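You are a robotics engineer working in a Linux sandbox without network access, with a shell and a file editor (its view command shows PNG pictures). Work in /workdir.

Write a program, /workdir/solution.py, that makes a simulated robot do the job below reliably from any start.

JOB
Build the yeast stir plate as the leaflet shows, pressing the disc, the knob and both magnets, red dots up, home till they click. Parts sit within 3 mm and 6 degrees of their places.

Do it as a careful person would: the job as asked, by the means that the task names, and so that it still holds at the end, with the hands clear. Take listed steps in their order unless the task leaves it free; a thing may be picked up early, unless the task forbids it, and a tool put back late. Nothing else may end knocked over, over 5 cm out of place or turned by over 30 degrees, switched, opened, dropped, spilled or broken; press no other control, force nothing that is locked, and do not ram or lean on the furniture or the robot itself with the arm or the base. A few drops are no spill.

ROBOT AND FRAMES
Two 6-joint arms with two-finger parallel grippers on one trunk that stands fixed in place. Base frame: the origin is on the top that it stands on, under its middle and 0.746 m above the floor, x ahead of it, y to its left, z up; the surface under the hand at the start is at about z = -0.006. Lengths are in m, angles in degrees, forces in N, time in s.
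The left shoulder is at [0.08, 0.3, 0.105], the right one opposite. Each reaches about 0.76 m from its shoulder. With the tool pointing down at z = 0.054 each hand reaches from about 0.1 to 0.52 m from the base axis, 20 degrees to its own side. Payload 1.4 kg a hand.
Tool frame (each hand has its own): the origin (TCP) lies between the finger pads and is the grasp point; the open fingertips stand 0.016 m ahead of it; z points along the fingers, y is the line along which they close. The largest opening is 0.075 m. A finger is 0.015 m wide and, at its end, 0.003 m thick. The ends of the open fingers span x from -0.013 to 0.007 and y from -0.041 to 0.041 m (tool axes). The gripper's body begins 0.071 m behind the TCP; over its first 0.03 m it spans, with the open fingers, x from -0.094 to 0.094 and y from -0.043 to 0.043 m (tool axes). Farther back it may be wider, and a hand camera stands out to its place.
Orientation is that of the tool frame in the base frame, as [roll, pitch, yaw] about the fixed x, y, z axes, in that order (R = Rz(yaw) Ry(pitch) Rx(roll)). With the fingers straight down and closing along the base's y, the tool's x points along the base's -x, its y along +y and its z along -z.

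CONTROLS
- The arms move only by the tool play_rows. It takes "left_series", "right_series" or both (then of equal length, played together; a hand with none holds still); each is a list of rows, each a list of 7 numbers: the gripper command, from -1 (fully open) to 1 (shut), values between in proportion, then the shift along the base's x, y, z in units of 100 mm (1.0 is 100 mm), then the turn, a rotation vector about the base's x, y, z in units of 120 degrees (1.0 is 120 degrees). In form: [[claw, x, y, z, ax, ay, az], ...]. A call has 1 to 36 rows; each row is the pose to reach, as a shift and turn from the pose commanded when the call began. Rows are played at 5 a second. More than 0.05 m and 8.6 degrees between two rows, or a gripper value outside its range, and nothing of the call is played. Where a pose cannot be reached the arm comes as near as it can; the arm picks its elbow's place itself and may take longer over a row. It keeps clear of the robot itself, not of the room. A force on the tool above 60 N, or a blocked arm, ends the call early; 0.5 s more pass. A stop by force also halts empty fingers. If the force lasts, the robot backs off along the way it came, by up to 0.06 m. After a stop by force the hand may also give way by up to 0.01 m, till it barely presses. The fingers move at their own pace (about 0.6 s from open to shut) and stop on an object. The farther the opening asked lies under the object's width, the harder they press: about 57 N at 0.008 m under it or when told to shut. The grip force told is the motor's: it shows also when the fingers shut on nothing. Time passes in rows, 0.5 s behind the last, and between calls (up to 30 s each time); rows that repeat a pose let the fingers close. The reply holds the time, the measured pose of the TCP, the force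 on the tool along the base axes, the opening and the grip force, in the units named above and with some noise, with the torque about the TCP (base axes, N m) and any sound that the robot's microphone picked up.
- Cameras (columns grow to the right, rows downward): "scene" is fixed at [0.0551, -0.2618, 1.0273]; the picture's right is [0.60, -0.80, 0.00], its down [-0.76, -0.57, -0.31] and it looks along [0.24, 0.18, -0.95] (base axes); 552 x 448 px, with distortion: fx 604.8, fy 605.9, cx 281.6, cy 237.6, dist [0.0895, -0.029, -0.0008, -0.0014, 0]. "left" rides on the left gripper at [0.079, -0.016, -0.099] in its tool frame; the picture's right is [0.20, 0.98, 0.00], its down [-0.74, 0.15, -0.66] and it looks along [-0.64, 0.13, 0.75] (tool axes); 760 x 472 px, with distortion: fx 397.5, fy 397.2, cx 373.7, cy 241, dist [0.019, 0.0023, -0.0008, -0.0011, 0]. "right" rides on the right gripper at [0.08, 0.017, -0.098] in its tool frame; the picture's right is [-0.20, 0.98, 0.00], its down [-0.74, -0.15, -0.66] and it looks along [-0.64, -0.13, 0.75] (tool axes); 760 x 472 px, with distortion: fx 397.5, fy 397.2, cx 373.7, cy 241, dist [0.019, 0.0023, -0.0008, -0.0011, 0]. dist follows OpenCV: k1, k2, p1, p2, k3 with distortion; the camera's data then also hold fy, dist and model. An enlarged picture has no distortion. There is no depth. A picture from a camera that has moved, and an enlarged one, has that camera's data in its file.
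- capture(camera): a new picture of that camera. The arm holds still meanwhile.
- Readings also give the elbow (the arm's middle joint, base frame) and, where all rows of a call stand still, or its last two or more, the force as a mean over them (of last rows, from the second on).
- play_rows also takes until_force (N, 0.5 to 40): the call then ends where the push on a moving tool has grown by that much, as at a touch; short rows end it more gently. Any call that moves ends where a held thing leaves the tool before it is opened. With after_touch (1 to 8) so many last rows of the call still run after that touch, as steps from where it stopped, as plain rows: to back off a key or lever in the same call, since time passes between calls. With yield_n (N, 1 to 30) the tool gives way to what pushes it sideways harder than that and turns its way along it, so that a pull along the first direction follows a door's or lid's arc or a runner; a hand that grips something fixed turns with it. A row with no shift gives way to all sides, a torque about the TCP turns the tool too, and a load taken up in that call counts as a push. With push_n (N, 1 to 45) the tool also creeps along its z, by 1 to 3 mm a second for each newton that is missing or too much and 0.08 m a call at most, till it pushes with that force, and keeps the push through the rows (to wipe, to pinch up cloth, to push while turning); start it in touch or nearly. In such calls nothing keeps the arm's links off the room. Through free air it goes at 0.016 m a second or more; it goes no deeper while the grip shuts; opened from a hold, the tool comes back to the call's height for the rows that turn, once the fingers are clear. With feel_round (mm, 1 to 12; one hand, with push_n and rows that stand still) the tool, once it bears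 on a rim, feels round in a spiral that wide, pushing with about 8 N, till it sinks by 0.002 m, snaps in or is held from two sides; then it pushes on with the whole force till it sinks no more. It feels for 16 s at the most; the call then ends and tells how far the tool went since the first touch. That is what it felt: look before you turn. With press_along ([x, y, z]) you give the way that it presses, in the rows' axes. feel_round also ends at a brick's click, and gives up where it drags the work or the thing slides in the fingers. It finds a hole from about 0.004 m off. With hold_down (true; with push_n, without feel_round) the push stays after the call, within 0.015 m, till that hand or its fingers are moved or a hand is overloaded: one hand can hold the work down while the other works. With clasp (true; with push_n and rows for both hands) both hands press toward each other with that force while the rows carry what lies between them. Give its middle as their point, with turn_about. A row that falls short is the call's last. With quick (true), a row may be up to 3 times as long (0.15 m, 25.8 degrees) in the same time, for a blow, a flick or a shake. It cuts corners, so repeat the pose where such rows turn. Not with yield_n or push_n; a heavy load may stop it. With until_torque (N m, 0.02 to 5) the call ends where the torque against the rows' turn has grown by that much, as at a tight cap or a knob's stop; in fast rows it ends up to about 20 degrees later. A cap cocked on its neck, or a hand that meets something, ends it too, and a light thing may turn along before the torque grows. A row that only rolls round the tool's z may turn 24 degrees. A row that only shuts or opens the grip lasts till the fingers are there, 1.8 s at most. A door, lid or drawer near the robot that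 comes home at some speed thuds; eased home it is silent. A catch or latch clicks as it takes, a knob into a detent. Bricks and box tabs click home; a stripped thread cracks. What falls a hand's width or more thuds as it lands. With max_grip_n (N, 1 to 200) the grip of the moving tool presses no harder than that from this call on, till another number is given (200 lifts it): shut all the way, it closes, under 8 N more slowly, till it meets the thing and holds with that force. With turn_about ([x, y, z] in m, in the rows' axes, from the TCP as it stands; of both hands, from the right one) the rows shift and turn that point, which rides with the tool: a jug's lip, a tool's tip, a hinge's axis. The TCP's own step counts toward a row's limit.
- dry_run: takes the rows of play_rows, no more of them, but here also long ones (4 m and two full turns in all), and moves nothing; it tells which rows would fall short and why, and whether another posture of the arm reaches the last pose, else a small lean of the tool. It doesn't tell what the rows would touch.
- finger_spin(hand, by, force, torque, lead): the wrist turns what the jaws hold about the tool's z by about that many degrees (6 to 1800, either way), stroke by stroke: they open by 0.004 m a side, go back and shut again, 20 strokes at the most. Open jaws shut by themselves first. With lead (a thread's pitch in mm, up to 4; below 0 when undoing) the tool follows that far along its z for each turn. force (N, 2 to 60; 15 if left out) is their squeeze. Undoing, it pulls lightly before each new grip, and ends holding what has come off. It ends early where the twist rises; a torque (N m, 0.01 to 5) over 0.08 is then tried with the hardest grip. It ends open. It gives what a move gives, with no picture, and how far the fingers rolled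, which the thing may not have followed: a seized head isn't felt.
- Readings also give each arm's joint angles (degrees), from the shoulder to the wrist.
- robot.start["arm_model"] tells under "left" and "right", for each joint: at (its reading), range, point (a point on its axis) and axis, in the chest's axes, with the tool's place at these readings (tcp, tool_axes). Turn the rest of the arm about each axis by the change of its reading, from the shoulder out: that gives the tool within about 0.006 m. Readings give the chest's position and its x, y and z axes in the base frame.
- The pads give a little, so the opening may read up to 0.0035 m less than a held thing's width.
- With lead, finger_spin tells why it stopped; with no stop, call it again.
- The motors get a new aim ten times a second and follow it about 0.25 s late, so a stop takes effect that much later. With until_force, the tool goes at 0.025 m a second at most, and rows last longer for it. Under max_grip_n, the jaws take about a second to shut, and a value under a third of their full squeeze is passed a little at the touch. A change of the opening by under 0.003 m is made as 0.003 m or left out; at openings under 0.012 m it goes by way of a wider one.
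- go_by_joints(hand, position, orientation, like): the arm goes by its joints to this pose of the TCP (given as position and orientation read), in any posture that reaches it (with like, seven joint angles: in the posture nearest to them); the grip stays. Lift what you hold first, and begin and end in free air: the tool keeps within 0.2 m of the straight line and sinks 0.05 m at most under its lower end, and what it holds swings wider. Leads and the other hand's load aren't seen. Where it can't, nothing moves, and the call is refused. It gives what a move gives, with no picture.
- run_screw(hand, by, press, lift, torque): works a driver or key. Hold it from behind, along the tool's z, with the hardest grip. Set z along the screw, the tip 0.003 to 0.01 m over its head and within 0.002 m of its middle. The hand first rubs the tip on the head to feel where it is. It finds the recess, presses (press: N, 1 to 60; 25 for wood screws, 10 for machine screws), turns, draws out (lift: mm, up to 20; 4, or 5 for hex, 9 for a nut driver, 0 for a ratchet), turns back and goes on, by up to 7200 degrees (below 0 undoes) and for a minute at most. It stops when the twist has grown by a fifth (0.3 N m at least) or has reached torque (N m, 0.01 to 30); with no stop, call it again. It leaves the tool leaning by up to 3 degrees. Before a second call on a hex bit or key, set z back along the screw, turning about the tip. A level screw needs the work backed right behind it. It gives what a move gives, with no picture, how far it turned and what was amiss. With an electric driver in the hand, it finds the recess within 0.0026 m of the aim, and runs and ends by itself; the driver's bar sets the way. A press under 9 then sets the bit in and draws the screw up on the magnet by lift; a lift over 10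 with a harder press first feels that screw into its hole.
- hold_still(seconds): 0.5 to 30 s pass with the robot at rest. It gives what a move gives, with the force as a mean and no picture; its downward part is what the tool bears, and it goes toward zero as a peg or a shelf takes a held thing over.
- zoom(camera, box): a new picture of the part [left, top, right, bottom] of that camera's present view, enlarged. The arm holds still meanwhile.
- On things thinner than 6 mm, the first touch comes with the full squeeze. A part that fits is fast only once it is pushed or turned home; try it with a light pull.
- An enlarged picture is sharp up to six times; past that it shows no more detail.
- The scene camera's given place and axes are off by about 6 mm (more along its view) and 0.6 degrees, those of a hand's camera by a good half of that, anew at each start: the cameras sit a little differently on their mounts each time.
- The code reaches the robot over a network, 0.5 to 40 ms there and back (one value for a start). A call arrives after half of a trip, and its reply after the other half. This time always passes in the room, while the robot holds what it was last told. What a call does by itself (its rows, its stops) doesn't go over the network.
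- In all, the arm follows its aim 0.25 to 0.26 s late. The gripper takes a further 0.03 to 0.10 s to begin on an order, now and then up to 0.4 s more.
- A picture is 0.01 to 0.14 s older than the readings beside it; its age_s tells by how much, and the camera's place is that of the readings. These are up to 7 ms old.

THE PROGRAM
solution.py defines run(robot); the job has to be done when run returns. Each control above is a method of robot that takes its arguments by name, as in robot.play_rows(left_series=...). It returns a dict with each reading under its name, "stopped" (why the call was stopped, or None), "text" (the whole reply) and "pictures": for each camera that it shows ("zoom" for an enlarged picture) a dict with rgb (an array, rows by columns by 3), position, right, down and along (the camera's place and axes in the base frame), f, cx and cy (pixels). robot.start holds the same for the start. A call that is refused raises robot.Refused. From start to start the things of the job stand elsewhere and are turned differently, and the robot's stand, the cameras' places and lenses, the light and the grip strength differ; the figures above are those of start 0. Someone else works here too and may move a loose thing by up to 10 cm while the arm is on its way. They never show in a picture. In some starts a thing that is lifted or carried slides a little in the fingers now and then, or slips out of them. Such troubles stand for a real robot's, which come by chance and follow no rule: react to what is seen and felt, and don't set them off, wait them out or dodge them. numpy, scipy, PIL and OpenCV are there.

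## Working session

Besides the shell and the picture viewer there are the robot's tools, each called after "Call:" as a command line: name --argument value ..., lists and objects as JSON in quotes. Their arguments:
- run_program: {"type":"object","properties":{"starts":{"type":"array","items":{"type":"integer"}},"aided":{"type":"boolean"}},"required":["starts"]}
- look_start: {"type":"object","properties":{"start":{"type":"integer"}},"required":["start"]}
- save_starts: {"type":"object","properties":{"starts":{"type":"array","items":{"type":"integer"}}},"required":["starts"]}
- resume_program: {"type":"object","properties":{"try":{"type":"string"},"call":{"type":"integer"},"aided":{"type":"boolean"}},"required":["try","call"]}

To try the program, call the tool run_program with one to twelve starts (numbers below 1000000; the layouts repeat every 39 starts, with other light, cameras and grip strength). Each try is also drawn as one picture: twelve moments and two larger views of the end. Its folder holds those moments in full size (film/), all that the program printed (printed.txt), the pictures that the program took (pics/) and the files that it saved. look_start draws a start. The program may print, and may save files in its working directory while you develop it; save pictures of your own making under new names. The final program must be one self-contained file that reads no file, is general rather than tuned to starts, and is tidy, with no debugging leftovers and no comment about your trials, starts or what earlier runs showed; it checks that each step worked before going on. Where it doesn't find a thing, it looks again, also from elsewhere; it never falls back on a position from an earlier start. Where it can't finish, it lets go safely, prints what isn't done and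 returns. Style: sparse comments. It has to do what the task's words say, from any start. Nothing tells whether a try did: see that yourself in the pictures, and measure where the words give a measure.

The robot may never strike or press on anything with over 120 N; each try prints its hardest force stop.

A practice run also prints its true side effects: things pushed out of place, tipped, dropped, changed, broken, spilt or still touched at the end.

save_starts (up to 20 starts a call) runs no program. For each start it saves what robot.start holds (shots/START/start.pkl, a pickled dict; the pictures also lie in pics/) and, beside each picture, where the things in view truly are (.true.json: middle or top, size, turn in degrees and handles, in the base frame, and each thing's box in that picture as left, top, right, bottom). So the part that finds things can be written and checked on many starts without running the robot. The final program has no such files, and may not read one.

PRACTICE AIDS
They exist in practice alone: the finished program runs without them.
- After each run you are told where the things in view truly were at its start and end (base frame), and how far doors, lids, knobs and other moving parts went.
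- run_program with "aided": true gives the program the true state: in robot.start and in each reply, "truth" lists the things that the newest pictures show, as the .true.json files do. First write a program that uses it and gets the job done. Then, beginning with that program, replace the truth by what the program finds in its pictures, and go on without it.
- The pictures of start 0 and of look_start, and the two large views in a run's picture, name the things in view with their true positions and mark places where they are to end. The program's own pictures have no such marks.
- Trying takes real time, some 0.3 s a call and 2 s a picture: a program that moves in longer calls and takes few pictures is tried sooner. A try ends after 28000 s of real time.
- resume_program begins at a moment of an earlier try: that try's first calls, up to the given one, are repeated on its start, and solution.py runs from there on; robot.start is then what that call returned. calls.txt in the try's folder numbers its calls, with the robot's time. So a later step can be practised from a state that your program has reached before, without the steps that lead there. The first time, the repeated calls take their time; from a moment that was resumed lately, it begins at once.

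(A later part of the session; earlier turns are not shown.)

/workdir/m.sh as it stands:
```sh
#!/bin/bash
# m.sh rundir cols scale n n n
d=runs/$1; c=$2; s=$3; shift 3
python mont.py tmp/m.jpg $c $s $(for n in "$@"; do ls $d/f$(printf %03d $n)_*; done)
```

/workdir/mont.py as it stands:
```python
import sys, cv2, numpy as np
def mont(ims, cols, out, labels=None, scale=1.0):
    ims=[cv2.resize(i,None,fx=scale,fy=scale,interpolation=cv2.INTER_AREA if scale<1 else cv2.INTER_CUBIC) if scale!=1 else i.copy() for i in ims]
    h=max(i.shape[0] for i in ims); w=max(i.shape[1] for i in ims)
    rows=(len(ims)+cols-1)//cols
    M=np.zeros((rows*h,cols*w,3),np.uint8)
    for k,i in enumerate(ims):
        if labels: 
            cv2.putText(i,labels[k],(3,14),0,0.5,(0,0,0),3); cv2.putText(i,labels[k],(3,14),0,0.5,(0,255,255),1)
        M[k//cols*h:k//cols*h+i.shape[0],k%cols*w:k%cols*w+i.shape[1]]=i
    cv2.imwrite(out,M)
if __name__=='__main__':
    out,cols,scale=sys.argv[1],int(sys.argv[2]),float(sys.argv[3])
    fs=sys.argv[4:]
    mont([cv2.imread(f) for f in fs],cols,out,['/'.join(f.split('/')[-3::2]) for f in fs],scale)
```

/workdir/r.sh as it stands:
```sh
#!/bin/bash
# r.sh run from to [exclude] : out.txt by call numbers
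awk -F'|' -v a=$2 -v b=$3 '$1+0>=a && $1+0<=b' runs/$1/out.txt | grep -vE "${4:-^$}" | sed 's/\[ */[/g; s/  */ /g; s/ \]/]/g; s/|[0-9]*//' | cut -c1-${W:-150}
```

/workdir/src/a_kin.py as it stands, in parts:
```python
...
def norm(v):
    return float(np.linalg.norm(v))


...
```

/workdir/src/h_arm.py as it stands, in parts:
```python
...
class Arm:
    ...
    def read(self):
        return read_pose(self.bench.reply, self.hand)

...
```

```bash
cd /workdir && W=150 ./r.sh 049_start174 470 476 'low|press|feel' | head -30; echo; W=150 ./r.sh 049_start179 396 400 'low|press|feel' | head -30; echo; W=150 ./r.sh 049_start175 218 242 'low|press|feel' | head -70; echo;  W=150 ./r.sh 049_start180 222 232 'low|press|feel' | head -50
```

```text
471 arrived left [-0.15 1.78 -1.71] [0.81 0.25 -0.13]
472 held f146 top 0.86 n157 [-0.03 -0.05 0.38] [-0.14 -0.01 -0.04]
473 fit f147 case 0.89 n67 1.0
473 fit f148 case 0.89 n67 1.0
473 fit f149 case 0.89 n67 1.0
474 fit f150 case 0.89 n67 1.0
474 fit f151 case 0.89 n68 1.0
474 fit f152 case 0.89 n67 1.0
475 register left
475 fit f153 case 0.26 n162 1.0
475 state s=1.046 z=-6.1 case?@405,147 top:- fan@381,156 block@342,48 board@334,172 disc@381,156 knob?@727,58 magnet@376,141 magnet@386,170
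475 SETBACK the case is not where it was

398 fit f149 case 0.57 n652 1.0
398 fit f150 case 0.57 n652 1.0
398 fit f151 case 0.55 n578 1.0
399 fit f152 case 0.57 n656 1.0
399 fit f153 case 0.57 n656 1.0
399 fit f154 case 0.55 n575 1.0
400 register right
400 fit f155 case 0.55 n629 1.0
400 fit f156 case 0.55 n633 1.0
400 fit f157 case 0.54 n562 1.0
400 fit f158 case 0.42 n478 1.0
400 fit f159 top 0.30 n64 0.501
400 state s=1.028 z=0.4 case?@323,-168 top:- fan@349,-171 block@386,18 board@397,-175 disc@349,-171 knob@240,-308 magnet@350,-156 magnet@347,-186
400 SETBACK the case is not where it was

218 released 18.0 0.056 [1.65 -0.4 -12.12]
221 fit f077 case 0.71 n559 1.0
222 SEATED disc [-0.14 0.04 0.25] [0.25 -0.37 0.17] True
222 fit f078 disc 0.97 n170 1.0
223 arrived right [-0.29 0.1 -0.43] [-0.03 0.13 -0.29]
224 arrived left [0.32 1.23 -1.] [0.22 0.01 0.35]
225 magnet f079 [0.4 0.01] k 16 0.96 rival 0.63 lying 0.96 up 0.64
225 fit f080 magnet 0.95 n131 [-0.52 0.78 0.52] [0.49 -0.17 -3.19]
225 transfer magnet 2 25 0.899
225 CARRY magnet left 3.517 [0.3 0.1 -0.]
226 arrived left [1.26 -0.36 4.04] [-0.04 -0.47 0.25]
227 magnet f081 [0.4 0.01] k 16 0.06 rival -0.06 lying 0.06 up 0.00
227 fit f082 magnet 0.26 n34 [1.9 -3.11 -1.36] [-0.08 0.03 11.79]
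228 magnet f083 [0.4 0.01] k 16 0.06 rival -0.06 lying 0.06 up 0.00
228 fit f084 magnet 0.07 n10 [0.39 -0.53 -1.35] [0.07 -0.03 7.01]
229 register left
229 fit f085 case 0.71 n214 0.0
229 fit f086 block 0.88 n163 0.0
229 fit f087 knob 0.41 n49 0.0
229 fit f088 knob 0.65 n75 0.0
229 state s=0.955 z=-6.4 case@299,-201 top@391,-392 fan@322,-194 block@298,-30 board@365,-181 disc@322,-194 knob?@477,-267 magnet?@403,13 magnet@303,2
229 SETBACK the magnet is not where it was
232 arrived left [1.73 0.34 -0.07] [-0.09 -0.1 0.06]
241 register scene
241 fit f089 case 0.70 n748 1.0
241 fit f090 top 0.73 n236 1.0
241 fit f091 block 0.81 n194 0.0
241 fit f092 knob 0.79 n112 1.0
241 magnet f093 [0.37 0.06] k 35 0.94 rival 0.90 lying 0.94 up 0.31
241 state s=0.955 z=-6.4 case@299,-201 top@391,-392 fan@322,-194 block@298,-30 board@365,-181 disc@322,-194 knob@477,-267 magnet@374,59 magnet@303,224
242 arrived right [-1.39 -0.39 -0.59] [-0.03 0.01 -0.25]

224 released 18.0 0.257 [6.34 0.63 -10.45]
226 magnet f068 [0.4 0.05] k 36 0.98 rival 0.18 lying 0.20 up 0.98
226 fit f069 magnet 0.97 n99 [-0.11 0.23 -1.88] [-0. -0.02 -0.]
226 fit f070 magnet 0.97 n99 [-0.26 0.04 -1.88] [0. -0.02 -0.]
226 FIT magnet right 1.573 -0.0
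227 arrived left [1.28 0.41 0.2] [0.05 0.04 0.27]
228 arrived right [-1.57 -0.86 -3.88] [-0.54 0.46 -0.01]
229 magnet f071 [0.4 0.05] k 36 0.06 rival 0.00 lying 0.00 up 0.06
229 fit f072 magnet 0.26 n34 [0.49 -0.12 0.07] [-0.08 0.09 -0.]
230 magnet f073 [0.4 0.05] k 36 0.06 rival 0.00 lying 0.00 up 0.06
230 fit f074 magnet 0.21 n27 [-0.17 -1.17 0.03] [0.01 0.05 0.]
231 register right
231 state s=1.046 z=-9.4 case@161,-70 top@294,-365 fan@154,-96 block@312,119 board@140,-143 disc@154,-96 knob@262,-170 magnet?@397,52 magnet@346,-169
231 SETBACK the magnet is not where it was
```

```bash
cd /workdir && W=130 ./r.sh 049_start64 50 345 'low \[|press|feel|held|arrived' | head -120
```

```text
57 width 0.8 1.689 [-0.07 0.02 -0.1]
63 fit f047 case 0.79 n293 1.0
66 fit f049 case 0.77 n193 [-0. -0.62 -0.]
66 line [-0.25 -0.7 -24.05] [-0.16 -0.06 0.1]
77 fit f051 case 0.76 n187 [-0.17 0.95 0.08]
77 line [0.3 0.98 -23.7] [-0.01 -0.39 0.1]
81 fit f053 case 0.77 n191 [0.25 0.98 0.27]
81 line [-0.67 0.95 -23.89] [0.24 1.83 0.14]
87 fit f055 case 0.76 n183 [0.11 0.27 -0.2]
87 line [0.22 -0.13 -24.05] [-0.06 -0.14 0.06]
96 lowered [-0.09 -0.73 19.61] [2.8 -0.9 3.7]
127 fit f057 case 0.75 n184 [-0.33 -0.87 -0.08]
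127 line [0.82 -0.48 -23.98] [0.32 -2.22 0.18]
140 fit f059 case 0.78 n195 [0.44 0.55 -0.01]
140 line [-0.29 0.98 -24.66] [0.09 1.13 -0.12]
146 fit f061 case 0.77 n191 [-0.38 0.02 0.1]
146 line [-0.28 0.3 -24.] [-0.08 -0.45 -0.21]
156 lowered [0.16 0.26 19.63] [-5.1 0.2 1.6]
175 fit f063 case 0.79 n188 [0.1 -1.25 -0.]
175 line [0.39 -1.46 -23.81] [-0.03 -0.47 -0.01]
178 fit f065 case 0.80 n196 [-0.38 0.08 -0.03]
178 line [0.28 -0.02 -24.15] [-0.02 -0.8 -0.15]
187 lowered [-0.31 -0.07 20.48] [-1.9 0.4 1.8]
209 fit f067 case 0.78 n195 [0.48 1.55 -0.06]
209 line [-0.05 1.59 -24.55] [-0.23 0.27 0.26]
213 fit f069 case 0.77 n194 [0.14 -0.22 -0.]
213 line [-0.12 0.08 -25.] [0.07 0.47 -0.14]
224 lowered [-0.33 -0.06 19.78] [0.3 -0.6 4.3]
250 fit f071 case 0.79 n193 [-0.07 -1.28 -0.01]
250 line [-0.1 -1.03 -24.01] [0.08 0.16 -0.38]
260 fit f073 case 0.78 n191 [-0.33 0.36 0.03]
260 line [-0.05 0.53 -23.68] [0.02 -0.4 0.44]
269 lowered [-0.39 -0.79 20.83] [-5.9 1.5 2.2]
286 SETBACK the board does not go in
298 register scene
298 fit f074 case 0.85 n401 1.0
298 fit f075 top 0.97 n312 1.0
298 fit f076 fan 0.84 n248 0.937
298 fit f077 block 0.87 n207 0.0
298 fit f078 disc 0.96 n173 1.0
298 fit f079 knob 0.88 n131 1.0
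298 magnet f080 [0.4 -0.15] k 24 0.95 rival 0.90 lying 0.95 up 0.28
298 magnet f081 [0.39 0.02] k 26 0.92 rival 0.88 lying 0.92 up 0.31
298 state s=1.052 z=-1.7 case@369,-324 top@515,-509 fan@281,-177 block@408,-61 board:- disc@258,86 knob@567,-346 magnet@398,-152 m
298 FIT board right 0.932 0.615
301 fit f083 case 0.77 n289 1.0
306 fit f085 case 0.78 n193 [-0.46 0.16 -0.04]
306 line [-0.55 0.32 -24.43] [-0.11 0.54 0.05]
325 lowered [0.16 0.66 -0.28] [1.2 0. 4.7]
329 released 6.0 -0.189 [0.32 -0.01 -12.58]
332 fit f086 case 0.71 n386 1.0
333 SEATED board [-0.11 0.22 -0.83] [0.08 -0.36 0.39] False
333 fit f087 board 0.86 n120 0.871
333 FIT fan right 0.867 -0.0
335 fit f088 fan 0.94 n255 0.955
335 pick fan [0.53 0.52 2.45] [0. 0. -0.03]
338 fit f089 fan 0.94 n257 0.938
338 pick fan [-0.36 1.11 2.92] [0. 0. 0.07]
```

```bash
cd /workdir && W=130 ./r.sh 049_start64 57 128 'zzzz' | head -100; W=130 ./r.sh 049_start64 299 326 'zzzz' | head -40; ./m.sh 049_start64 3 1 54 55 60 61 84 85
```

```text
57 width 0.8 1.689 [-0.07 0.02 -0.1]
58 held f045 board 0.87 n79 [-0.69 -0.49 -0.26] [-0.03 -0.17 -0.04]
61 arrived right [1.45 0.28 -1.2] [0.07 0.52 0.1]
62 held f046 board 0.89 n103 [-0.16 0.12 -0.31] [0.69 0.43 0.07]
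63 fit f047 case 0.79 n293 1.0
66 held f048 board 0.89 n100 [0.03 -0.02 0.09] [-0.01 -0.06 0.02]
66 fit f049 case 0.77 n193 [-0. -0.62 -0.]
66 line [-0.25 -0.7 -24.05] [-0.16 -0.06 0.1]
77 held f050 board 0.85 n95 [0.01 -0.04 0.05] [-0.04 0.13 -0.01]
77 fit f051 case 0.76 n187 [-0.17 0.95 0.08]
77 line [0.3 0.98 -23.7] [-0.01 -0.39 0.1]
81 held f052 board 0.86 n96 [0.14 0.32 0.36] [-0.12 -1.78 0.16]
81 fit f053 case 0.77 n191 [0.25 0.98 0.27]
81 line [-0.67 0.95 -23.89] [0.24 1.83 0.14]
87 held f054 board 0.86 n97 [-0. 0. -0.01] [-0. 0.18 -0.09]
87 fit f055 case 0.76 n183 [0.11 0.27 -0.2]
87 line [0.22 -0.13 -24.05] [-0.06 -0.14 0.06]
88 low [-1.14 0.25 21.88] 0.0 [0.6 -1. 0.3]
89 low [-0.44 0.52 21.56] 0.752 [-1.5 0.5 0.]
90 low [0.33 -0.34 21.09] 1.37 [-0.5 0.2 0.3]
91 low [-0.06 0.34 20.4] 1.756 [0.4 -1. 1.4]
92 low [-0.15 -0.15 20.] 2.432 [-1.2 0.5 -0.1]
93 low [0.36 0.01 19.91] 3.423 [1.2 -0.6 1.1]
94 low [0.03 -0.44 20.02] 4.621 [1.6 -1.5 3.9]
95 low [0.25 0.51 19.65] 5.327 [1.8 -0.7 3.8]
96 low [-0.09 -0.73 19.61] 6.365 [2.8 -0.9 3.7]
96 lowered [-0.09 -0.73 19.61] [2.8 -0.9 3.7]
97 feel [0.14 0.61 19.91] [4.7 -1. 5.8]
98 feel [-0.61 -0.81 19.74] [1.2 0.6 3.8]
99 feel [-0.82 -1.18 19.64] [-0.7 0.1 2.2]
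100 feel [0.24 0.61 19.71] [4. -1.5 4.3]
101 feel [0.19 1.32 19.61] [2.7 -0.7 3.6]
102 feel [-0.91 -0.55 20.13] [2.5 -0.3 4.7]
103 feel [-1.03 -1.56 19.37] [-2.7 2.3 2.5]
104 feel [-0.06 -0.16 19.18] [-2. 1.6 2.5]
105 feel [0.51 1.68 19.44] [3.2 -0.4 4.5]
106 feel [-1.19 -0.48 19.97] [5.5 -0.4 5.6]
107 feel [-1.02 -1.56 19.69] [-4.4 1.7 0.5]
108 feel [0.48 0.11 18.97] [-2.4 0.7 1.8]
109 feel [0.54 2.32 19.11] [1.5 -1.9 4.6]
110 feel [-1.32 -0.27 20.27] [2.7 -0.2 5.4]
111 feel [-0.84 -1.8 19.73] [-1.3 2.3 1.7]
112 feel [1.09 0.22 18.89] [-1.3 0.8 1.8]
127 held f056 board 0.87 n99 [-0.04 -0.01 0.04] [-0.08 2.15 -0.21]
127 fit f057 case 0.75 n184 [-0.33 -0.87 -0.08]
127 line [0.82 -0.48 -23.98] [0.32 -2.22 0.18]
299 arrived right [0.1 -1.18 -0.56] [0.1 0.01 -0.43]
300 held f082 board 0.90 n101 [-0.03 0.01 -0.09] [0.01 -0. 0.15]
301 fit f083 case 0.77 n289 1.0
306 held f084 board 0.89 n100 [0.05 -0.01 0.14] [0.01 -0.49 -0.04]
306 fit f085 case 0.78 n193 [-0.46 0.16 -0.04]
306 line [-0.55 0.32 -24.43] [-0.11 0.54 0.05]
307 low [0.46 0.05 23.56] 0.209 [3. -0.4 0.7]
308 low [-0.34 0.26 22.6] 0.325 [1.6 -0.2 0.1]
309 low [0.44 -0.13 22.14] 0.943 [2.6 0.1 1.4]
310 low [0.34 0.25 19.74] 0.0 [5.1 -2.3 0.9]
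311 low [-0.26 -0.02 18.57] 0.0 [0.5 0.6 -0.2]
312 low [0.33 0.34 17.05] 0.0 [3.2 -1. 1.3]
313 low [-0.49 -0.58 15.55] 0.302 [0.1 0.5 0.8]
314 low [-0.09 -0.21 13.35] 0.0 [-0.7 -0.4 1.]
315 low [-0.2 0.08 11.73] 0.182 [-1.9 0.4 0.1]
316 low [0.49 0.07 10.1] 0.349 [0.4 -0.4 1.]
317 low [-0.12 0.08 8.21] 0.258 [0.1 0.5 0.7]
318 low [-0.23 -0.2 6.51] 0.361 [-0.4 0.3 0.5]
319 low [-0.03 0.1 4.13] 0.0 [0.4 0. 1.5]
320 low [-0.14 -0.09 1.16] 0.0 [0.7 0.4 0.7]
321 low [0.25 -0.38 0.15] 0.797 [0.4 0.3 0.6]
322 low [0.25 -0.86 -0.25] 2.198 [-4.6 1.3 1.7]
323 low [0.56 0.19 -0.17] 4.069 [0. -1. 4.1]
324 low [0.45 -0.48 -0.57] 5.475 [2.5 -0.7 5.7]
325 low [0.16 0.66 -0.28] 7.561 [1.2 0. 4.7]
325 lowered [0.16 0.66 -0.28] [1.2 0. 4.7]
326 press [-0.04 0.25 -0.74] [1.5 0.2 7.2] [0.23 1.28 -14.07] [0.61 0.65 0.15]
```

View /workdir/tmp/m.jpg

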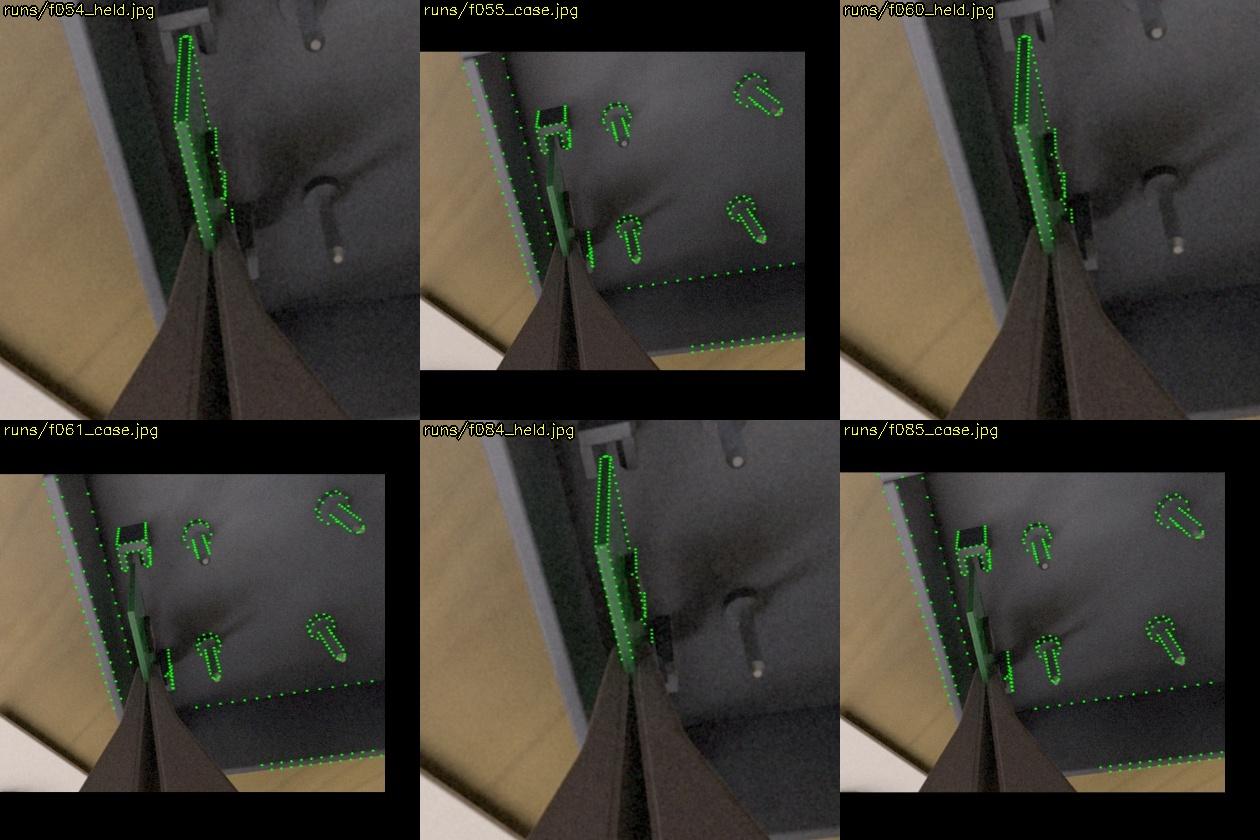

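```bash
cd /workdir && W=150 ./r.sh 049_start179 385 420 'low|press|feel' | head -50; ./m.sh 049_start179 2 1.6 149 155
```

```text
389 TEXT ['heard: snap']
395 released 18.0 -0.03 [-0.77 0.29 -12.33]
398 fit f149 case 0.57 n652 1.0
398 fit f150 case 0.57 n652 1.0
398 fit f151 case 0.55 n578 1.0
399 fit f152 case 0.57 n656 1.0
399 fit f153 case 0.57 n656 1.0
399 fit f154 case 0.55 n575 1.0
400 register right
400 fit f155 case 0.55 n629 1.0
400 fit f156 case 0.55 n633 1.0
400 fit f157 case 0.54 n562 1.0
400 fit f158 case 0.42 n478 1.0
400 fit f159 top 0.30 n64 0.501
400 state s=1.028 z=0.4 case?@323,-168 top:- fan@349,-171 block@386,18 board@397,-175 disc@349,-171 knob@240,-308 magnet@350,-156 magnet@347,-186
400 SETBACK the case is not where it was
403 arrived right [0.57 0.81 0.] [0.06 -0.04 0.33]
412 register scene
412 fit f160 case 0.70 n943 1.0
412 fit f161 block 0.86 n204 0.0
412 fit f162 knob 0.93 n136 1.0
412 fit f163 top 0.61 n105 1.0
412 state s=1.028 z=0.4 case@323,-168 top:- fan@349,-171 block@386,18 board@397,-175 disc@349,-171 knob@240,-308 magnet@350,-156 magnet@347,-186
413 arrived right [-2.07 0.87 0.31] [0.12 0.27 0.1]
414 fit f164 case 0.69 n683 1.0
416 fit f165 case 0.69 n682 1.0
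417 SEATED magnet [0.07 -0.14 0.21] [-0.11 0.08 0.] True
417 fit f166 magnet 0.94 n104 1.0
418 arrived right [-0.69 0.62 -0.35] [-0.33 -0.02 0.01]
```

View /workdir/tmp/m.jpg

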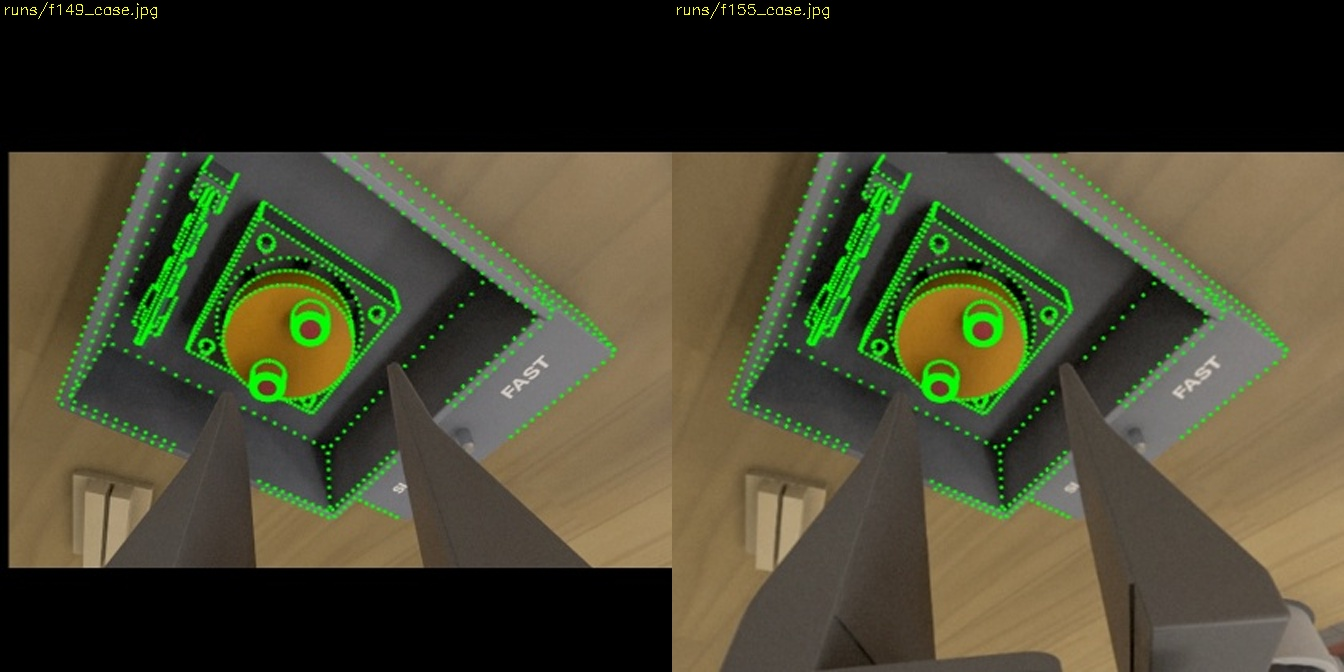

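```bash
cd /workdir && W=220 ./r.sh 049_start178 98 175 'low|press|feel|fit f|magnet f|held' | head -50; W=220 ./r.sh 049_start178 385 420 'low|press|feel|fit f|magnet f|held' | head -30; cat src/h_arm.py
```

```text
101 SEATED board [0.17 -0.08 -0.82] [0.16 0.46 -0.13] False
101 FIT fan right 2.109 24.0
102 arrived left [-0.07 -2.21 -1.38] [-0.21 0.16 0.06]
103 TEXT ['right hand out of reach, approached as far as the arm can: row 26 (row 26: the arm would meet the other arm; short by 0.009 m and 0.0 degrees)']
103 SETBACK the robot itself is in the way
106 TEXT ['right hand out of reach, approached as far as the arm can: row 3 (row 3: joint 4 at its end (1 is at the shoulder); short by 0.004 m and 0.0 degrees)']
107 arrived right [103.51 569.67 -8.69] [-3.93 -29.19 66.34]
116 register scene
116 state s=1.065 z=-7.7 case@330,-165 top@439,-397 fan@291,182 block@199,-9 board@389,-115 disc@302,30 knob@206,-286 magnet@197,-94 magnet@168,-180
116 transfer fan 12 25 0.809
116 CARRY fan left 2.968 [0.23 0.1 -0.01]
118 arrived right [0.09 -1.66 -9.31] [-0.08 1.16 0.5]
119 arrived left [1.08 -0.31 3.4] [-0.05 -0.56 -0.06]
120 pick fan [-4.25 -0.52 0.28] [0. -0. -0.07]
123 pick fan [-3.7 -1.38 1.31] [0. -0. -0.1]
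128 width 63.2 63.89 [0.45 0.35 0.02]
132 arrived left [-3.55 -1.22 0.99] [-0.09 -0.1 0.1]
143 released 11.11 -0.1 [-2.28 0.8 -14.4]
145 FIT fan right 1.609 12.0
146 arrived left [-0.48 -3.13 0.18] [0.04 0.09 -0.15]
147 TEXT ['right hand out of reach, approached as far as the arm can: row 26 (row 26: the arm would meet the other arm; short by 0.008 m and 1.0 degrees)']
147 SETBACK the robot itself is in the way
150 arrived right [2.41 -1.18 0.11] [-0.03 0.32 -0.28]
159 register scene
159 state s=1.063 z=-5.3 case@330,-165 top@438,-397 fan@232,100 block@198,-10 board@388,-116 disc@301,30 knob@205,-285 magnet@197,-95 magnet@168,-180
159 FIT fan right 1.895 12.0
160 TEXT ['right hand out of reach, approached as far as the arm can: row 26 (row 26: the arm would meet the other arm; short by 0.017 m and 3.0 degrees)']
160 SETBACK the robot itself is in the way
163 arrived right [5.14 -0.11 -3.36] [0.14 -0.38 0.29]
172 register scene
172 state s=1.063 z=-5.3 case@330,-165 top@438,-397 fan@233,100 block@198,-10 board@388,-116 disc@301,30 knob@205,-285 magnet@197,-94 magnet@168,-180
172 FIT fan right 2.183 24.0
173 arrived right [0.7 1.09 1.7] [0.16 -0.02 0.04]
174 pick fan [-1.6 0.72 0.65] [0. 0. 0.1]
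385 TEXT ['heard: snap']
389 released 18.0 -0.067 [-1.11 0.02 -9.76]
393 SEATED magnet [-0.11 -0.15 -0.3] [0.26 -0.03 -0.01] True
394 arrived right [-0.02 -0.34 -3.81] [0.31 0.3 0.18]
395 transfer magnet 2 25 0.909
395 CARRY magnet right 4.097 [0.13 -0.07 -0.01]
396 arrived right [0.41 -0.1 -2.29] [0.33 0.15 0.5]
397 pick magnet [-0.98 1.8 0.44] [0. 0. -0.04]
399 TEXT ["right hand out of reach, approached as far as the arm can: row 1 (row 1: the arm would meet the robot's body; short by 0.007 m and 0.0 degrees)"]
399 SETBACK the robot itself is in the way
402 arrived right [1.89 -1.49 -2.18] [-0.36 -0.05 -0.06]
411 register scene
411 state s=1.064 z=-6.8 case@332,-163 top@442,-395 fan@352,-146 block@199,-9 board@391,-114 disc@352,-146 knob@208,-285 magnet@362,-158 magnet@170,-179
411 transfer magnet 26 25 1.106
411 CARRY magnet right 1.218 [0.29 -0.38 -0.]
412 arrived right [1.43 -0.97 -0.89] [0.31 0.13 -0.03]
415 register right
415 state s=1.064 z=-6.8 case@332,-163 top@442,-395 fan@352,-146 block@199,-9 board@391,-114 disc@352,-146 knob@208,-285 magnet@362,-158 magnet@176,-105
415 REPLAN the magnet is not where it was
416 arrived right [0.38 -0.26 2.13] [0.26 0.12 0.25]
417 transfer magnet 4 25 1.029
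417 CARRY magnet right 4.009 [0.14 -0.05 -0.01]
418 arrived right [1.07 1.38 1.26] [0.32 0.06 0.32]
419 pick magnet [0.14 -0.1 0.85] [-0. 0. -0.34]


# -------------------------------------------------------------------- arms

OPEN = 0.075
PAD = np.array([0.5, 0, 11.4]) * MM
TUCKED, DRAWN_IN, PEEKING = np.radians([[0, -9, 21, 78, 0, 0], [0, -30, 20, 80, 0, 0], [0, -30, 20, 62, 0, 0]])


class Setback(Exception):
    """A step did not go as planned."""


class Replan(Setback):
    """Things stand otherwise than the plan took them to."""


class Arm:
    """One arm. Poses are true ones, as the cameras measure them, unless they are called aims."""

    def __init__(self, bench, hand):
        self.bench, self.world, self.hand = bench, bench.world, hand
        self.aim, self.opening = self.read, OPEN
        self.load, self.grip, self.misses = None, None, 0
        self.barred = []

    @property
    def other(self):
        return next(arm for arm in self.bench.arms if arm is not self)

    @property
    def read(self):
        return read_pose(self.bench.reply, self.hand)

    @property
    def joints(self):
        return self.world.true_joints(self.hand, self.read)

    @property
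    def T(self):
        return chain(self.hand, self.joints)[0]

    @property
    def force(self):
        return np.array(self.bench.reply[self.hand + "_force"])

    @property
    def width(self):
        return self.bench.reply[self.hand + "_grip_width"]

    @property
    def stretch(self):
        """How far out the hand is, against a middling reach; the arm is the softer for it."""
        return max(norm((self.T[:3, 3] - ARM_BASE[self.hand])[:2]) / 0.34, 1)

    @property
    def strain(self):
        return norm(gap(self.aim, self.read)[0])

    def grips(self, width):
        return max(width - 5 * MM, 0.2 * MM) < self.width < width + 3 * MM

    def check_load(self):
        if not self.grips(self.grip.width):
            raise Setback(f"the {self.load.kind} has slipped")

    def motor_angles(self, q):
        return q - self.world.joint_error(self.hand, q - self.world.joint_error(self.hand, q))

    def limited(self, q):
        motors = self.motor_angles(q)
        return q + np.clip(motors, JOINT_LOW + DEG, JOINT_HIGH - DEG) - motors

    def aim_for(self, T):
        return chain(self.hand, self.motor_angles(solve_joints(self.hand, T, stretch=True)))[0]

    def play(self, aims, **options):
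        """Plays a row for each aim, and more where they lie far apart; returns why it stopped early, if it did."""
        claw = float(np.clip(1 - 2 * self.opening / OPEN, -1, 1))
        aims = [T for a, b in zip([self.aim] + aims, aims) for T in stepped(a, b, 47 * MM, 8.2 * DEG)]
        for first in range(0, len(aims), 36):
            batch = aims[first:first + 36]
            rows = [[claw, *(shift * 10).tolist(), *(turn / (120 * DEG)).tolist()]
                    for shift, turn in (gap(self.aim, aim) for aim in batch)]
            try:
                reply = self.bench.take(self.bench.robot.play_rows(**{self.hand + "_series": rows}, **options))
            except self.bench.robot.Refused as refusal:
                raise Setback(f"a move was refused: {refusal}") from None
            self.aim = batch[-1]
            if "would meet" in reply["text"] and self.strain > 12 * MM:
                self.barred.append(solve_joints(self.hand, self.aim, stretch=True))
                self.aim = self.read
                raise Setback("the robot itself is in the way")
            if reply["stopped"] or "commanded pose is now" in reply["text"]:
                self.aim = self.read
                return reply["stopped"]
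        return None

    def slide(self, aim, step=15 * MM, rest=1, **options):
        return self.play(stepped(self.aim, aim, step, 6 * DEG) + [aim] * rest, **options)

    def rise(self, height, step=15 * MM):
        q = self.limited(solve_joints(self.hand, shifted(self.T, height * EZ), stretch=True))
        self.slide(chain(self.hand, self.motor_angles(q))[0], step)

    def nudge(self, shift, turn=np.zeros(3)):
        if self.slide(pose(self.aim[:3, 3] + shift, rot(turn) @ self.aim[:3, :3]), 2 * MM, rest=0):
            raise Setback("the arm was stopped")

    def settle(self, T, within=0.5 * MM):
        """Goes to a pose close by and nudges the aim till the tool rests there in spite of friction."""
        shift, turn = gap(self.T, T)
        if norm(shift) > 5 * MM or norm(turn) > 2 * DEG:
            self.slide(self.aim_for(shifted(T, MM * EZ)), 8 * MM)
        bearable = self.strain + 10 * MM
        for _ in range(14):
            shift, turn = gap(self.T, T)
            if norm(shift * [1, 1, 0.5]) < within and norm(turn) < 0.7 * DEG or self.strain > bearable:
                break
            self.nudge(0.5 * shift, 0.5 * turn)
        if norm(shift) > 3 * MM + 2 * within:
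            dbg("  unsettled", shift / MM, turn / DEG, gap(self.aim, self.read)[0] / MM, self.force)  #D
            raise Setback("the hand does not get to its place")

    def bear_on(self, force):
        """Winds the soft joints up so that the pads push with that much more force, and in no other direction."""
        T, points, axes = chain(self.hand, self.joints)
        torques = np.cross(axes, apply(T, PAD) - points) @ force
        q = solve_joints(self.hand, self.aim, stretch=True) + torques / JOINT_SPRINGS
        return self.slide(chain(self.hand, np.clip(q, JOINT_LOW + DEG, JOINT_HIGH - DEG))[0], 3 * MM, rest=2)

    def relax(self, sunk=0.0):
        self.slide(shifted(self.read, -sunk * EZ), 8 * MM)

    def set_opening(self, opening, **options):
        rows = 2 + int(abs(opening - self.width) / 0.025)
        self.opening = min(opening, OPEN)
        self.play([self.aim] * rows, **options)

    def balls(self, q, opening, load):
        T = chain(self.hand, q)[0]
        carried = [] if load is None else [moved_balls(T, load)]
        return np.vstack([link_balls(self.hand, q), *carried, moved_balls(T, hand_balls(self.hand, opening))])

    def room(self, q, opening, obstacles, load=None):
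        """Least clearance of the arm, and of the balls of its load, from the obstacles and from itself."""
        balls = self.balls(q, opening, load)
        links, outer = balls[:10], np.vstack([balls[-16:], balls[14:14 + (0 if load is None else len(load))]])
        apart = cdist(outer[:, :3], links[:, :3]) - outer[:, 3:] - links[:, 3]
        return clearance(obstacles, balls[3:], min(float(apart.min()) - 5 * MM, ROOMY))

    def sweep(self, a, b, step=16 * MM, angle=3.8 * DEG):
        """Joint angles at short, even steps from a to b."""
        poses = [chain(self.hand, a + t * (b - a))[0] for t in np.linspace(0, 1, 5)]
        longest = max(max(norm(shift) / step, norm(turn) / angle) for shift, turn in map(gap, poses, poses[1:]))
        return list(np.linspace(a, b, int(4 * longest) + 2)[1:])

    def route(self, T, opening):
        """Waypoints of the lowest way to a pose that clears everything: up, across (folded if need be) and down."""
        obstacles, load = self.bench.obstacles(self), self.load.balls() if self.load else None
        columns = [[self.limited(solve_joints(self.hand, shifted(end, 0.02 * k * EZ), stretch=True)) for k in range(9)]
                   for end in (self.T, T)]
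        bodies = [[self.balls(q, opening, load) for q in column] for column in columns]
        for obstacle in obstacles:  # no more margin than both ends leave
            obstacle.margin += min(0, *(max(map(obstacle.clearance, body)) - 12 * MM for body in bodies))
        rooms = [np.array([self.room(q, opening, obstacles, load) for q in column]) for column in columns]
        wanted = min(8 * MM, *(room.max() - MM for room in rooms))
        levels = sorted(itertools.product(*(np.flatnonzero(room > wanted) for room in rooms)),
                        key=lambda p: sum(p) + 0.1 * max(p))
        ways = [(pair, 0, TUCKED) for pair in levels[:40]]
        ways += [(pair, share, fold) for share, fold in ((0.35, TUCKED), (0.8, TUCKED), (1, DRAWN_IN))
                 for pair in levels[:40:5]]
        ways += [(pair, 1, np.radians([0, *angles, 0, 0]))
                 for angles in itertools.product((-10, -35, 10), (10, -10, -30), (80, 55))
                 for pair in levels[::len(levels) // 3 + 1] + levels[-1:]]
        best = (min(wanted, 0), None)
        for (i, j), share, fold in ways:
            a, b = columns[0][i], columns[1][j]
            across = [a, *(q + share * (fold - q) * [0, 1, 1, 1, 1, 0] for q in (a, b) if share), b]
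            steps, least = [q for leg in zip(across, across[1:]) for q in self.sweep(*leg)], ROOMY
            for q in steps[2::4] + steps[::4] + steps[1::2]:
                least = min(least, self.room(q, opening, obstacles, load))
                if least <= best[0]:
                    break
            else:
                best = least, columns[0][:i:3] + across + columns[1][:j:3][::-1]
                if least > wanted:
                    break
        if best[1] is None:
            raise Setback("no free way for the arm")
        return best[1]

    def follow(self, T, opening):
        waypoints = self.route(T, max(opening, self.width))
        steps = [q for a, b in zip(waypoints, waypoints[1:]) for q in self.sweep(a, b, 32 * MM, 7.5 * DEG) + [b]]
        aims = [chain(self.hand, self.motor_angles(q))[0] for q in steps]
        self.opening = opening
        if self.play([blend(self.aim, aims[0], 0.5)] + aims):
            raise Setback("the arm was stopped on its way")
        dbg("  arrived", self.hand, gap(self.aim, self.read)[0] / MM, gap(self.aim, self.read)[1] / DEG)  #D
        if self.strain > 25 * MM:
            self.aim = self.read

    def travel(self, T, opening=None):
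        """Goes to a pose, once the other arm has made way."""
        hulls = arm_hulls(self.hand, solve_joints(self.hand, T, stretch=True), OPEN)
        self.other.park([Obstacle(np.vstack([hull, hull - 0.06 * EZ]), 40 * MM) for hull in hulls])
        self.follow(T, self.opening if opening is None else min(opening, OPEN))

    def park(self, avoiding=()):
        """Folds the arm over its foot, turned as far aside as there is room."""
        obstacles, outward = self.bench.obstacles(self) + list(avoiding), 1 if self.hand == "left" else -1
        load, now = self.load.balls() if self.load else None, self.joints
        folded = [TUCKED + [outward * bearing * DEG, 0, 0, 0, 0, 0] for bearing in (40, 30, 20)]
        folded += [DRAWN_IN + [outward * bearing * DEG, 0, 0, 0, 0, 0] for bearing in (*range(40, -51, -10), 60, 80)]

        def there(q):
            return np.abs(q - now).max() < 5 * DEG

        def merit(q):
            behind_leaflet = (inv(self.bench.leaflet.T) @ chain(self.hand, q)[0])[1, 3] > 0
            return min(self.room(q, OPEN, obstacles, load), 15 * MM) + (4 * there(q) - 10 * behind_leaflet) * MM

        q = max(folded, key=merit)
        if not there(q):
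            self.follow(chain(self.hand, q)[0], self.opening)
```

```bash
cd /workdir && sed -n '100,112p' runs/049_start178/calls.txt | cut -c1-420; ls runs/049_start178/film runs/049_start178/pics | head -40
```

```text
100 117.4 s zoom
101 117.8 s zoom
102 119.6 s play_rows
103 125.5 s play_rows
104 126.4 s play_rows
105 127.3 s play_rows
106 128.8 s play_rows
107 129.8 s play_rows
108 129.8 s zoom
109 129.8 s zoom
110 129.8 s zoom
111 129.9 s zoom
112 129.9 s zoom
runs/049_start178/film:
00_0s.png
01_12s.png
02_53s.png
03_78s.png
04_100s.png
05_149s.png
06_194s.png
07_282s.png
08_349s.png
09_438s.png
10_600s.png
11_661s.png

runs/049_start178/pics:
000_left.json
000_left.png
000_right.json
000_right.png
000_scene.json
000_scene.png
004_scene.json
004_scene.png
008_zoom.json
008_zoom.png
009_zoom.json
009_zoom.png
010_zoom.json
010_zoom.png
011_zoom.json
011_zoom.png
012_zoom.json
012_zoom.png
013_zoom.json
013_zoom.png
014_zoom.json
014_zoom.png
015_zoom.json
015_zoom.png
016_zoom.json
```

View /workdir/runs/049_start178/film.png

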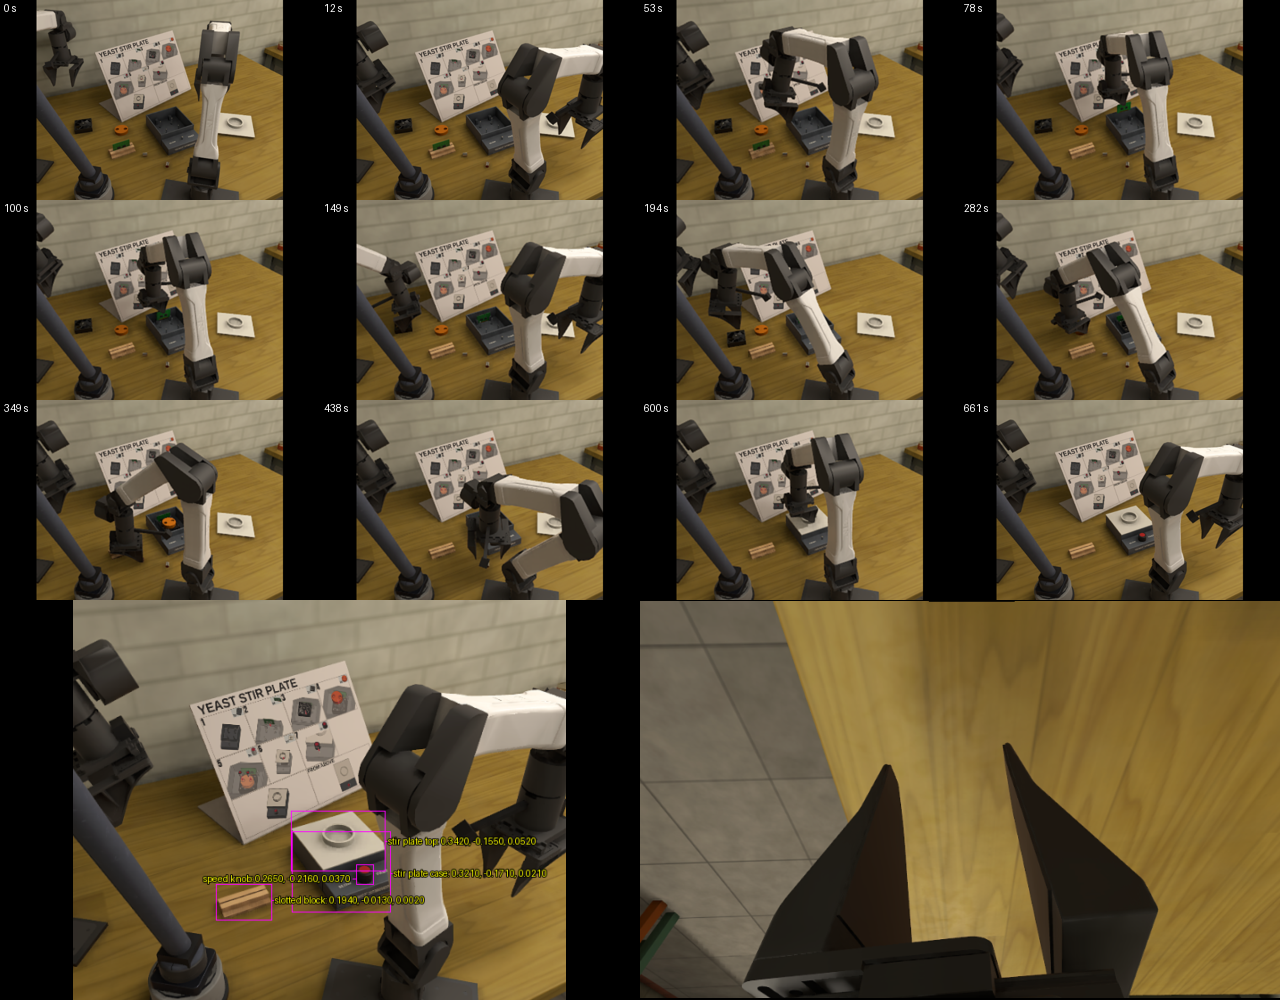

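```bash
cd /workdir && cat > tmp/ar.py <<'E'
import glob,re
import numpy as np
for f in sorted(glob.glob('runs/0[34]*/out.txt')):
    L=open(f).read().split('\n')
    for i,l in enumerate(L):
        m=re.search(r'arrived \w+ \[(.*?)\]',l)
        if m:
            d=np.linalg.norm([float(x) for x in m.group(1).split()])
            if d>18: print(f[5:-8],l[:90],'<<',L[i-1][:230] if 'TEXT' in L[i-1] else '')
E
python tmp/ar.py | cut -c1-330 | tail -30; grep -h "at its end" runs/04*/out.txt | cut -c1-220 | tail -20; grep -c "would meet the other" runs/04*/out.txt | grep -v ':0'
```

```text
035_start10 651|808   arrived left [-10.67  14.33  -3.03] [3.74 0.31 0.51] << 
035_start10 720|899   arrived left [-11.38  13.86  -2.22] [4.16 0.16 0.48] << 
036_start45 109|150   arrived right [-27.52  -7.17   2.87] [-0.42  0.25 -0.17] << 
036_start84 73|107   arrived right [ 5.11  2.79 22.38] [ 0.58 -2.96  0.13] << 
037_start44 251|277   arrived left [ 0.63  0.24 52.51] [ 0.34 -0.07 -0.21] << 251|277   TEXT ["left hand out of reach, approached as far as the arm can: row 10 (row 10: the arm would meet the robot's body; short by 0.021 m and 0.0 degrees)"]
037_start44 263|308   arrived left [ 0.6   0.56 51.21] [-0.1   0.07  0.28] << 263|308   TEXT ["left hand out of reach, approached as far as the arm can: row 13 (row 13: the arm would meet the robot's body; short by 0.021 m and 0.0 degrees)"]
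037_start44 392|463   arrived left [-0.93 -1.6  51.48] [-0.03 -0.23 -0.05] << 392|463   TEXT ["left hand out of reach, approached as far as the arm can: row 10 (row 10: the arm would meet the robot's body; short by 0.021 m and 0.0 degrees)"]
037_start44 410|484   arrived left [-0.4  -1.37 49.4 ] [-0.07  0.35  0.  ] << 410|484   TEXT ["left hand out of reach, approached as far as the arm can: row 10 (row 10: the arm would meet the robot's body; short by 0.021 m and 0.0 degrees)"]
037_start44 428|506   arrived left [ 1.    1.44 50.45] [ 0.24 -0.22  0.13] << 428|506   TEXT ["left hand out of reach, approached as far as the arm can: row 10 (row 10: the arm would meet the robot's body; short by 0.02 m and 0.0 degrees)"]
037_start44 446|526   arrived left [-0.22 -0.4  49.27] [-0.19  0.08 -0.2 ] << 446|526   TEXT ["left hand out of reach, approached as far as the arm can: row 10 (row 10: the arm would meet the robot's body; short by 0.019 m and 0.0 degrees)"]
037_start44 464|548   arrived left [ 0.73  1.39 50.88] [-0.1  -0.01  0.09] << 464|548   TEXT ["left hand out of reach, approached as far as the arm can: row 10 (row 10: the arm would meet the robot's body; short by 0.021 m and 0.0 degrees)"]
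037_start44 482|569   arrived left [-0.67 -2.67 48.01] [ 0.09 -0.01 -0.1 ] << 482|569   TEXT ["left hand out of reach, approached as far as the arm can: row 10 (row 10: the arm would meet the robot's body; short by 0.017 m and 0.0 degrees)"]
037_start44 500|591   arrived left [ 1.81  0.21 48.33] [-0.11 -0.11 -0.19] << 500|591   TEXT ["left hand out of reach, approached as far as the arm can: row 10 (row 10: the arm would meet the robot's body; short by 0.019 m and 0.0 degrees)"]
043_start121 826|878   arrived right [21.5  33.76 39.07] [ 9.58 -7.1   1.21] << 
043_start121 834|896   arrived right [-20.94 -34.36 -38.68] [11.9   1.33 -1.25] << 
049_start178 107|130   arrived right [103.51 569.67  -8.69] [ -3.93 -29.19  66.34] << 106|129   TEXT ['right hand out of reach, approached as far as the arm can: row 3 (row 3: joint 4 at its end (1 is at the shoulder); short by 0.004 m and 0.0 degrees)']
292|319   TEXT ['left hand out of reach, approached as far as the arm can: row 4 (row 4: joint 4 at its end (1 is at the shoulder); short by 0.013 m and 1.0 degrees)']
106|129   TEXT ['right hand out of reach, approached as far as the arm can: row 3 (row 3: joint 4 at its end (1 is at the shoulder); short by 0.004 m and 0.0 degrees)']
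runs/046_start22/out.txt:1
runs/049_start178/out.txt:3
```

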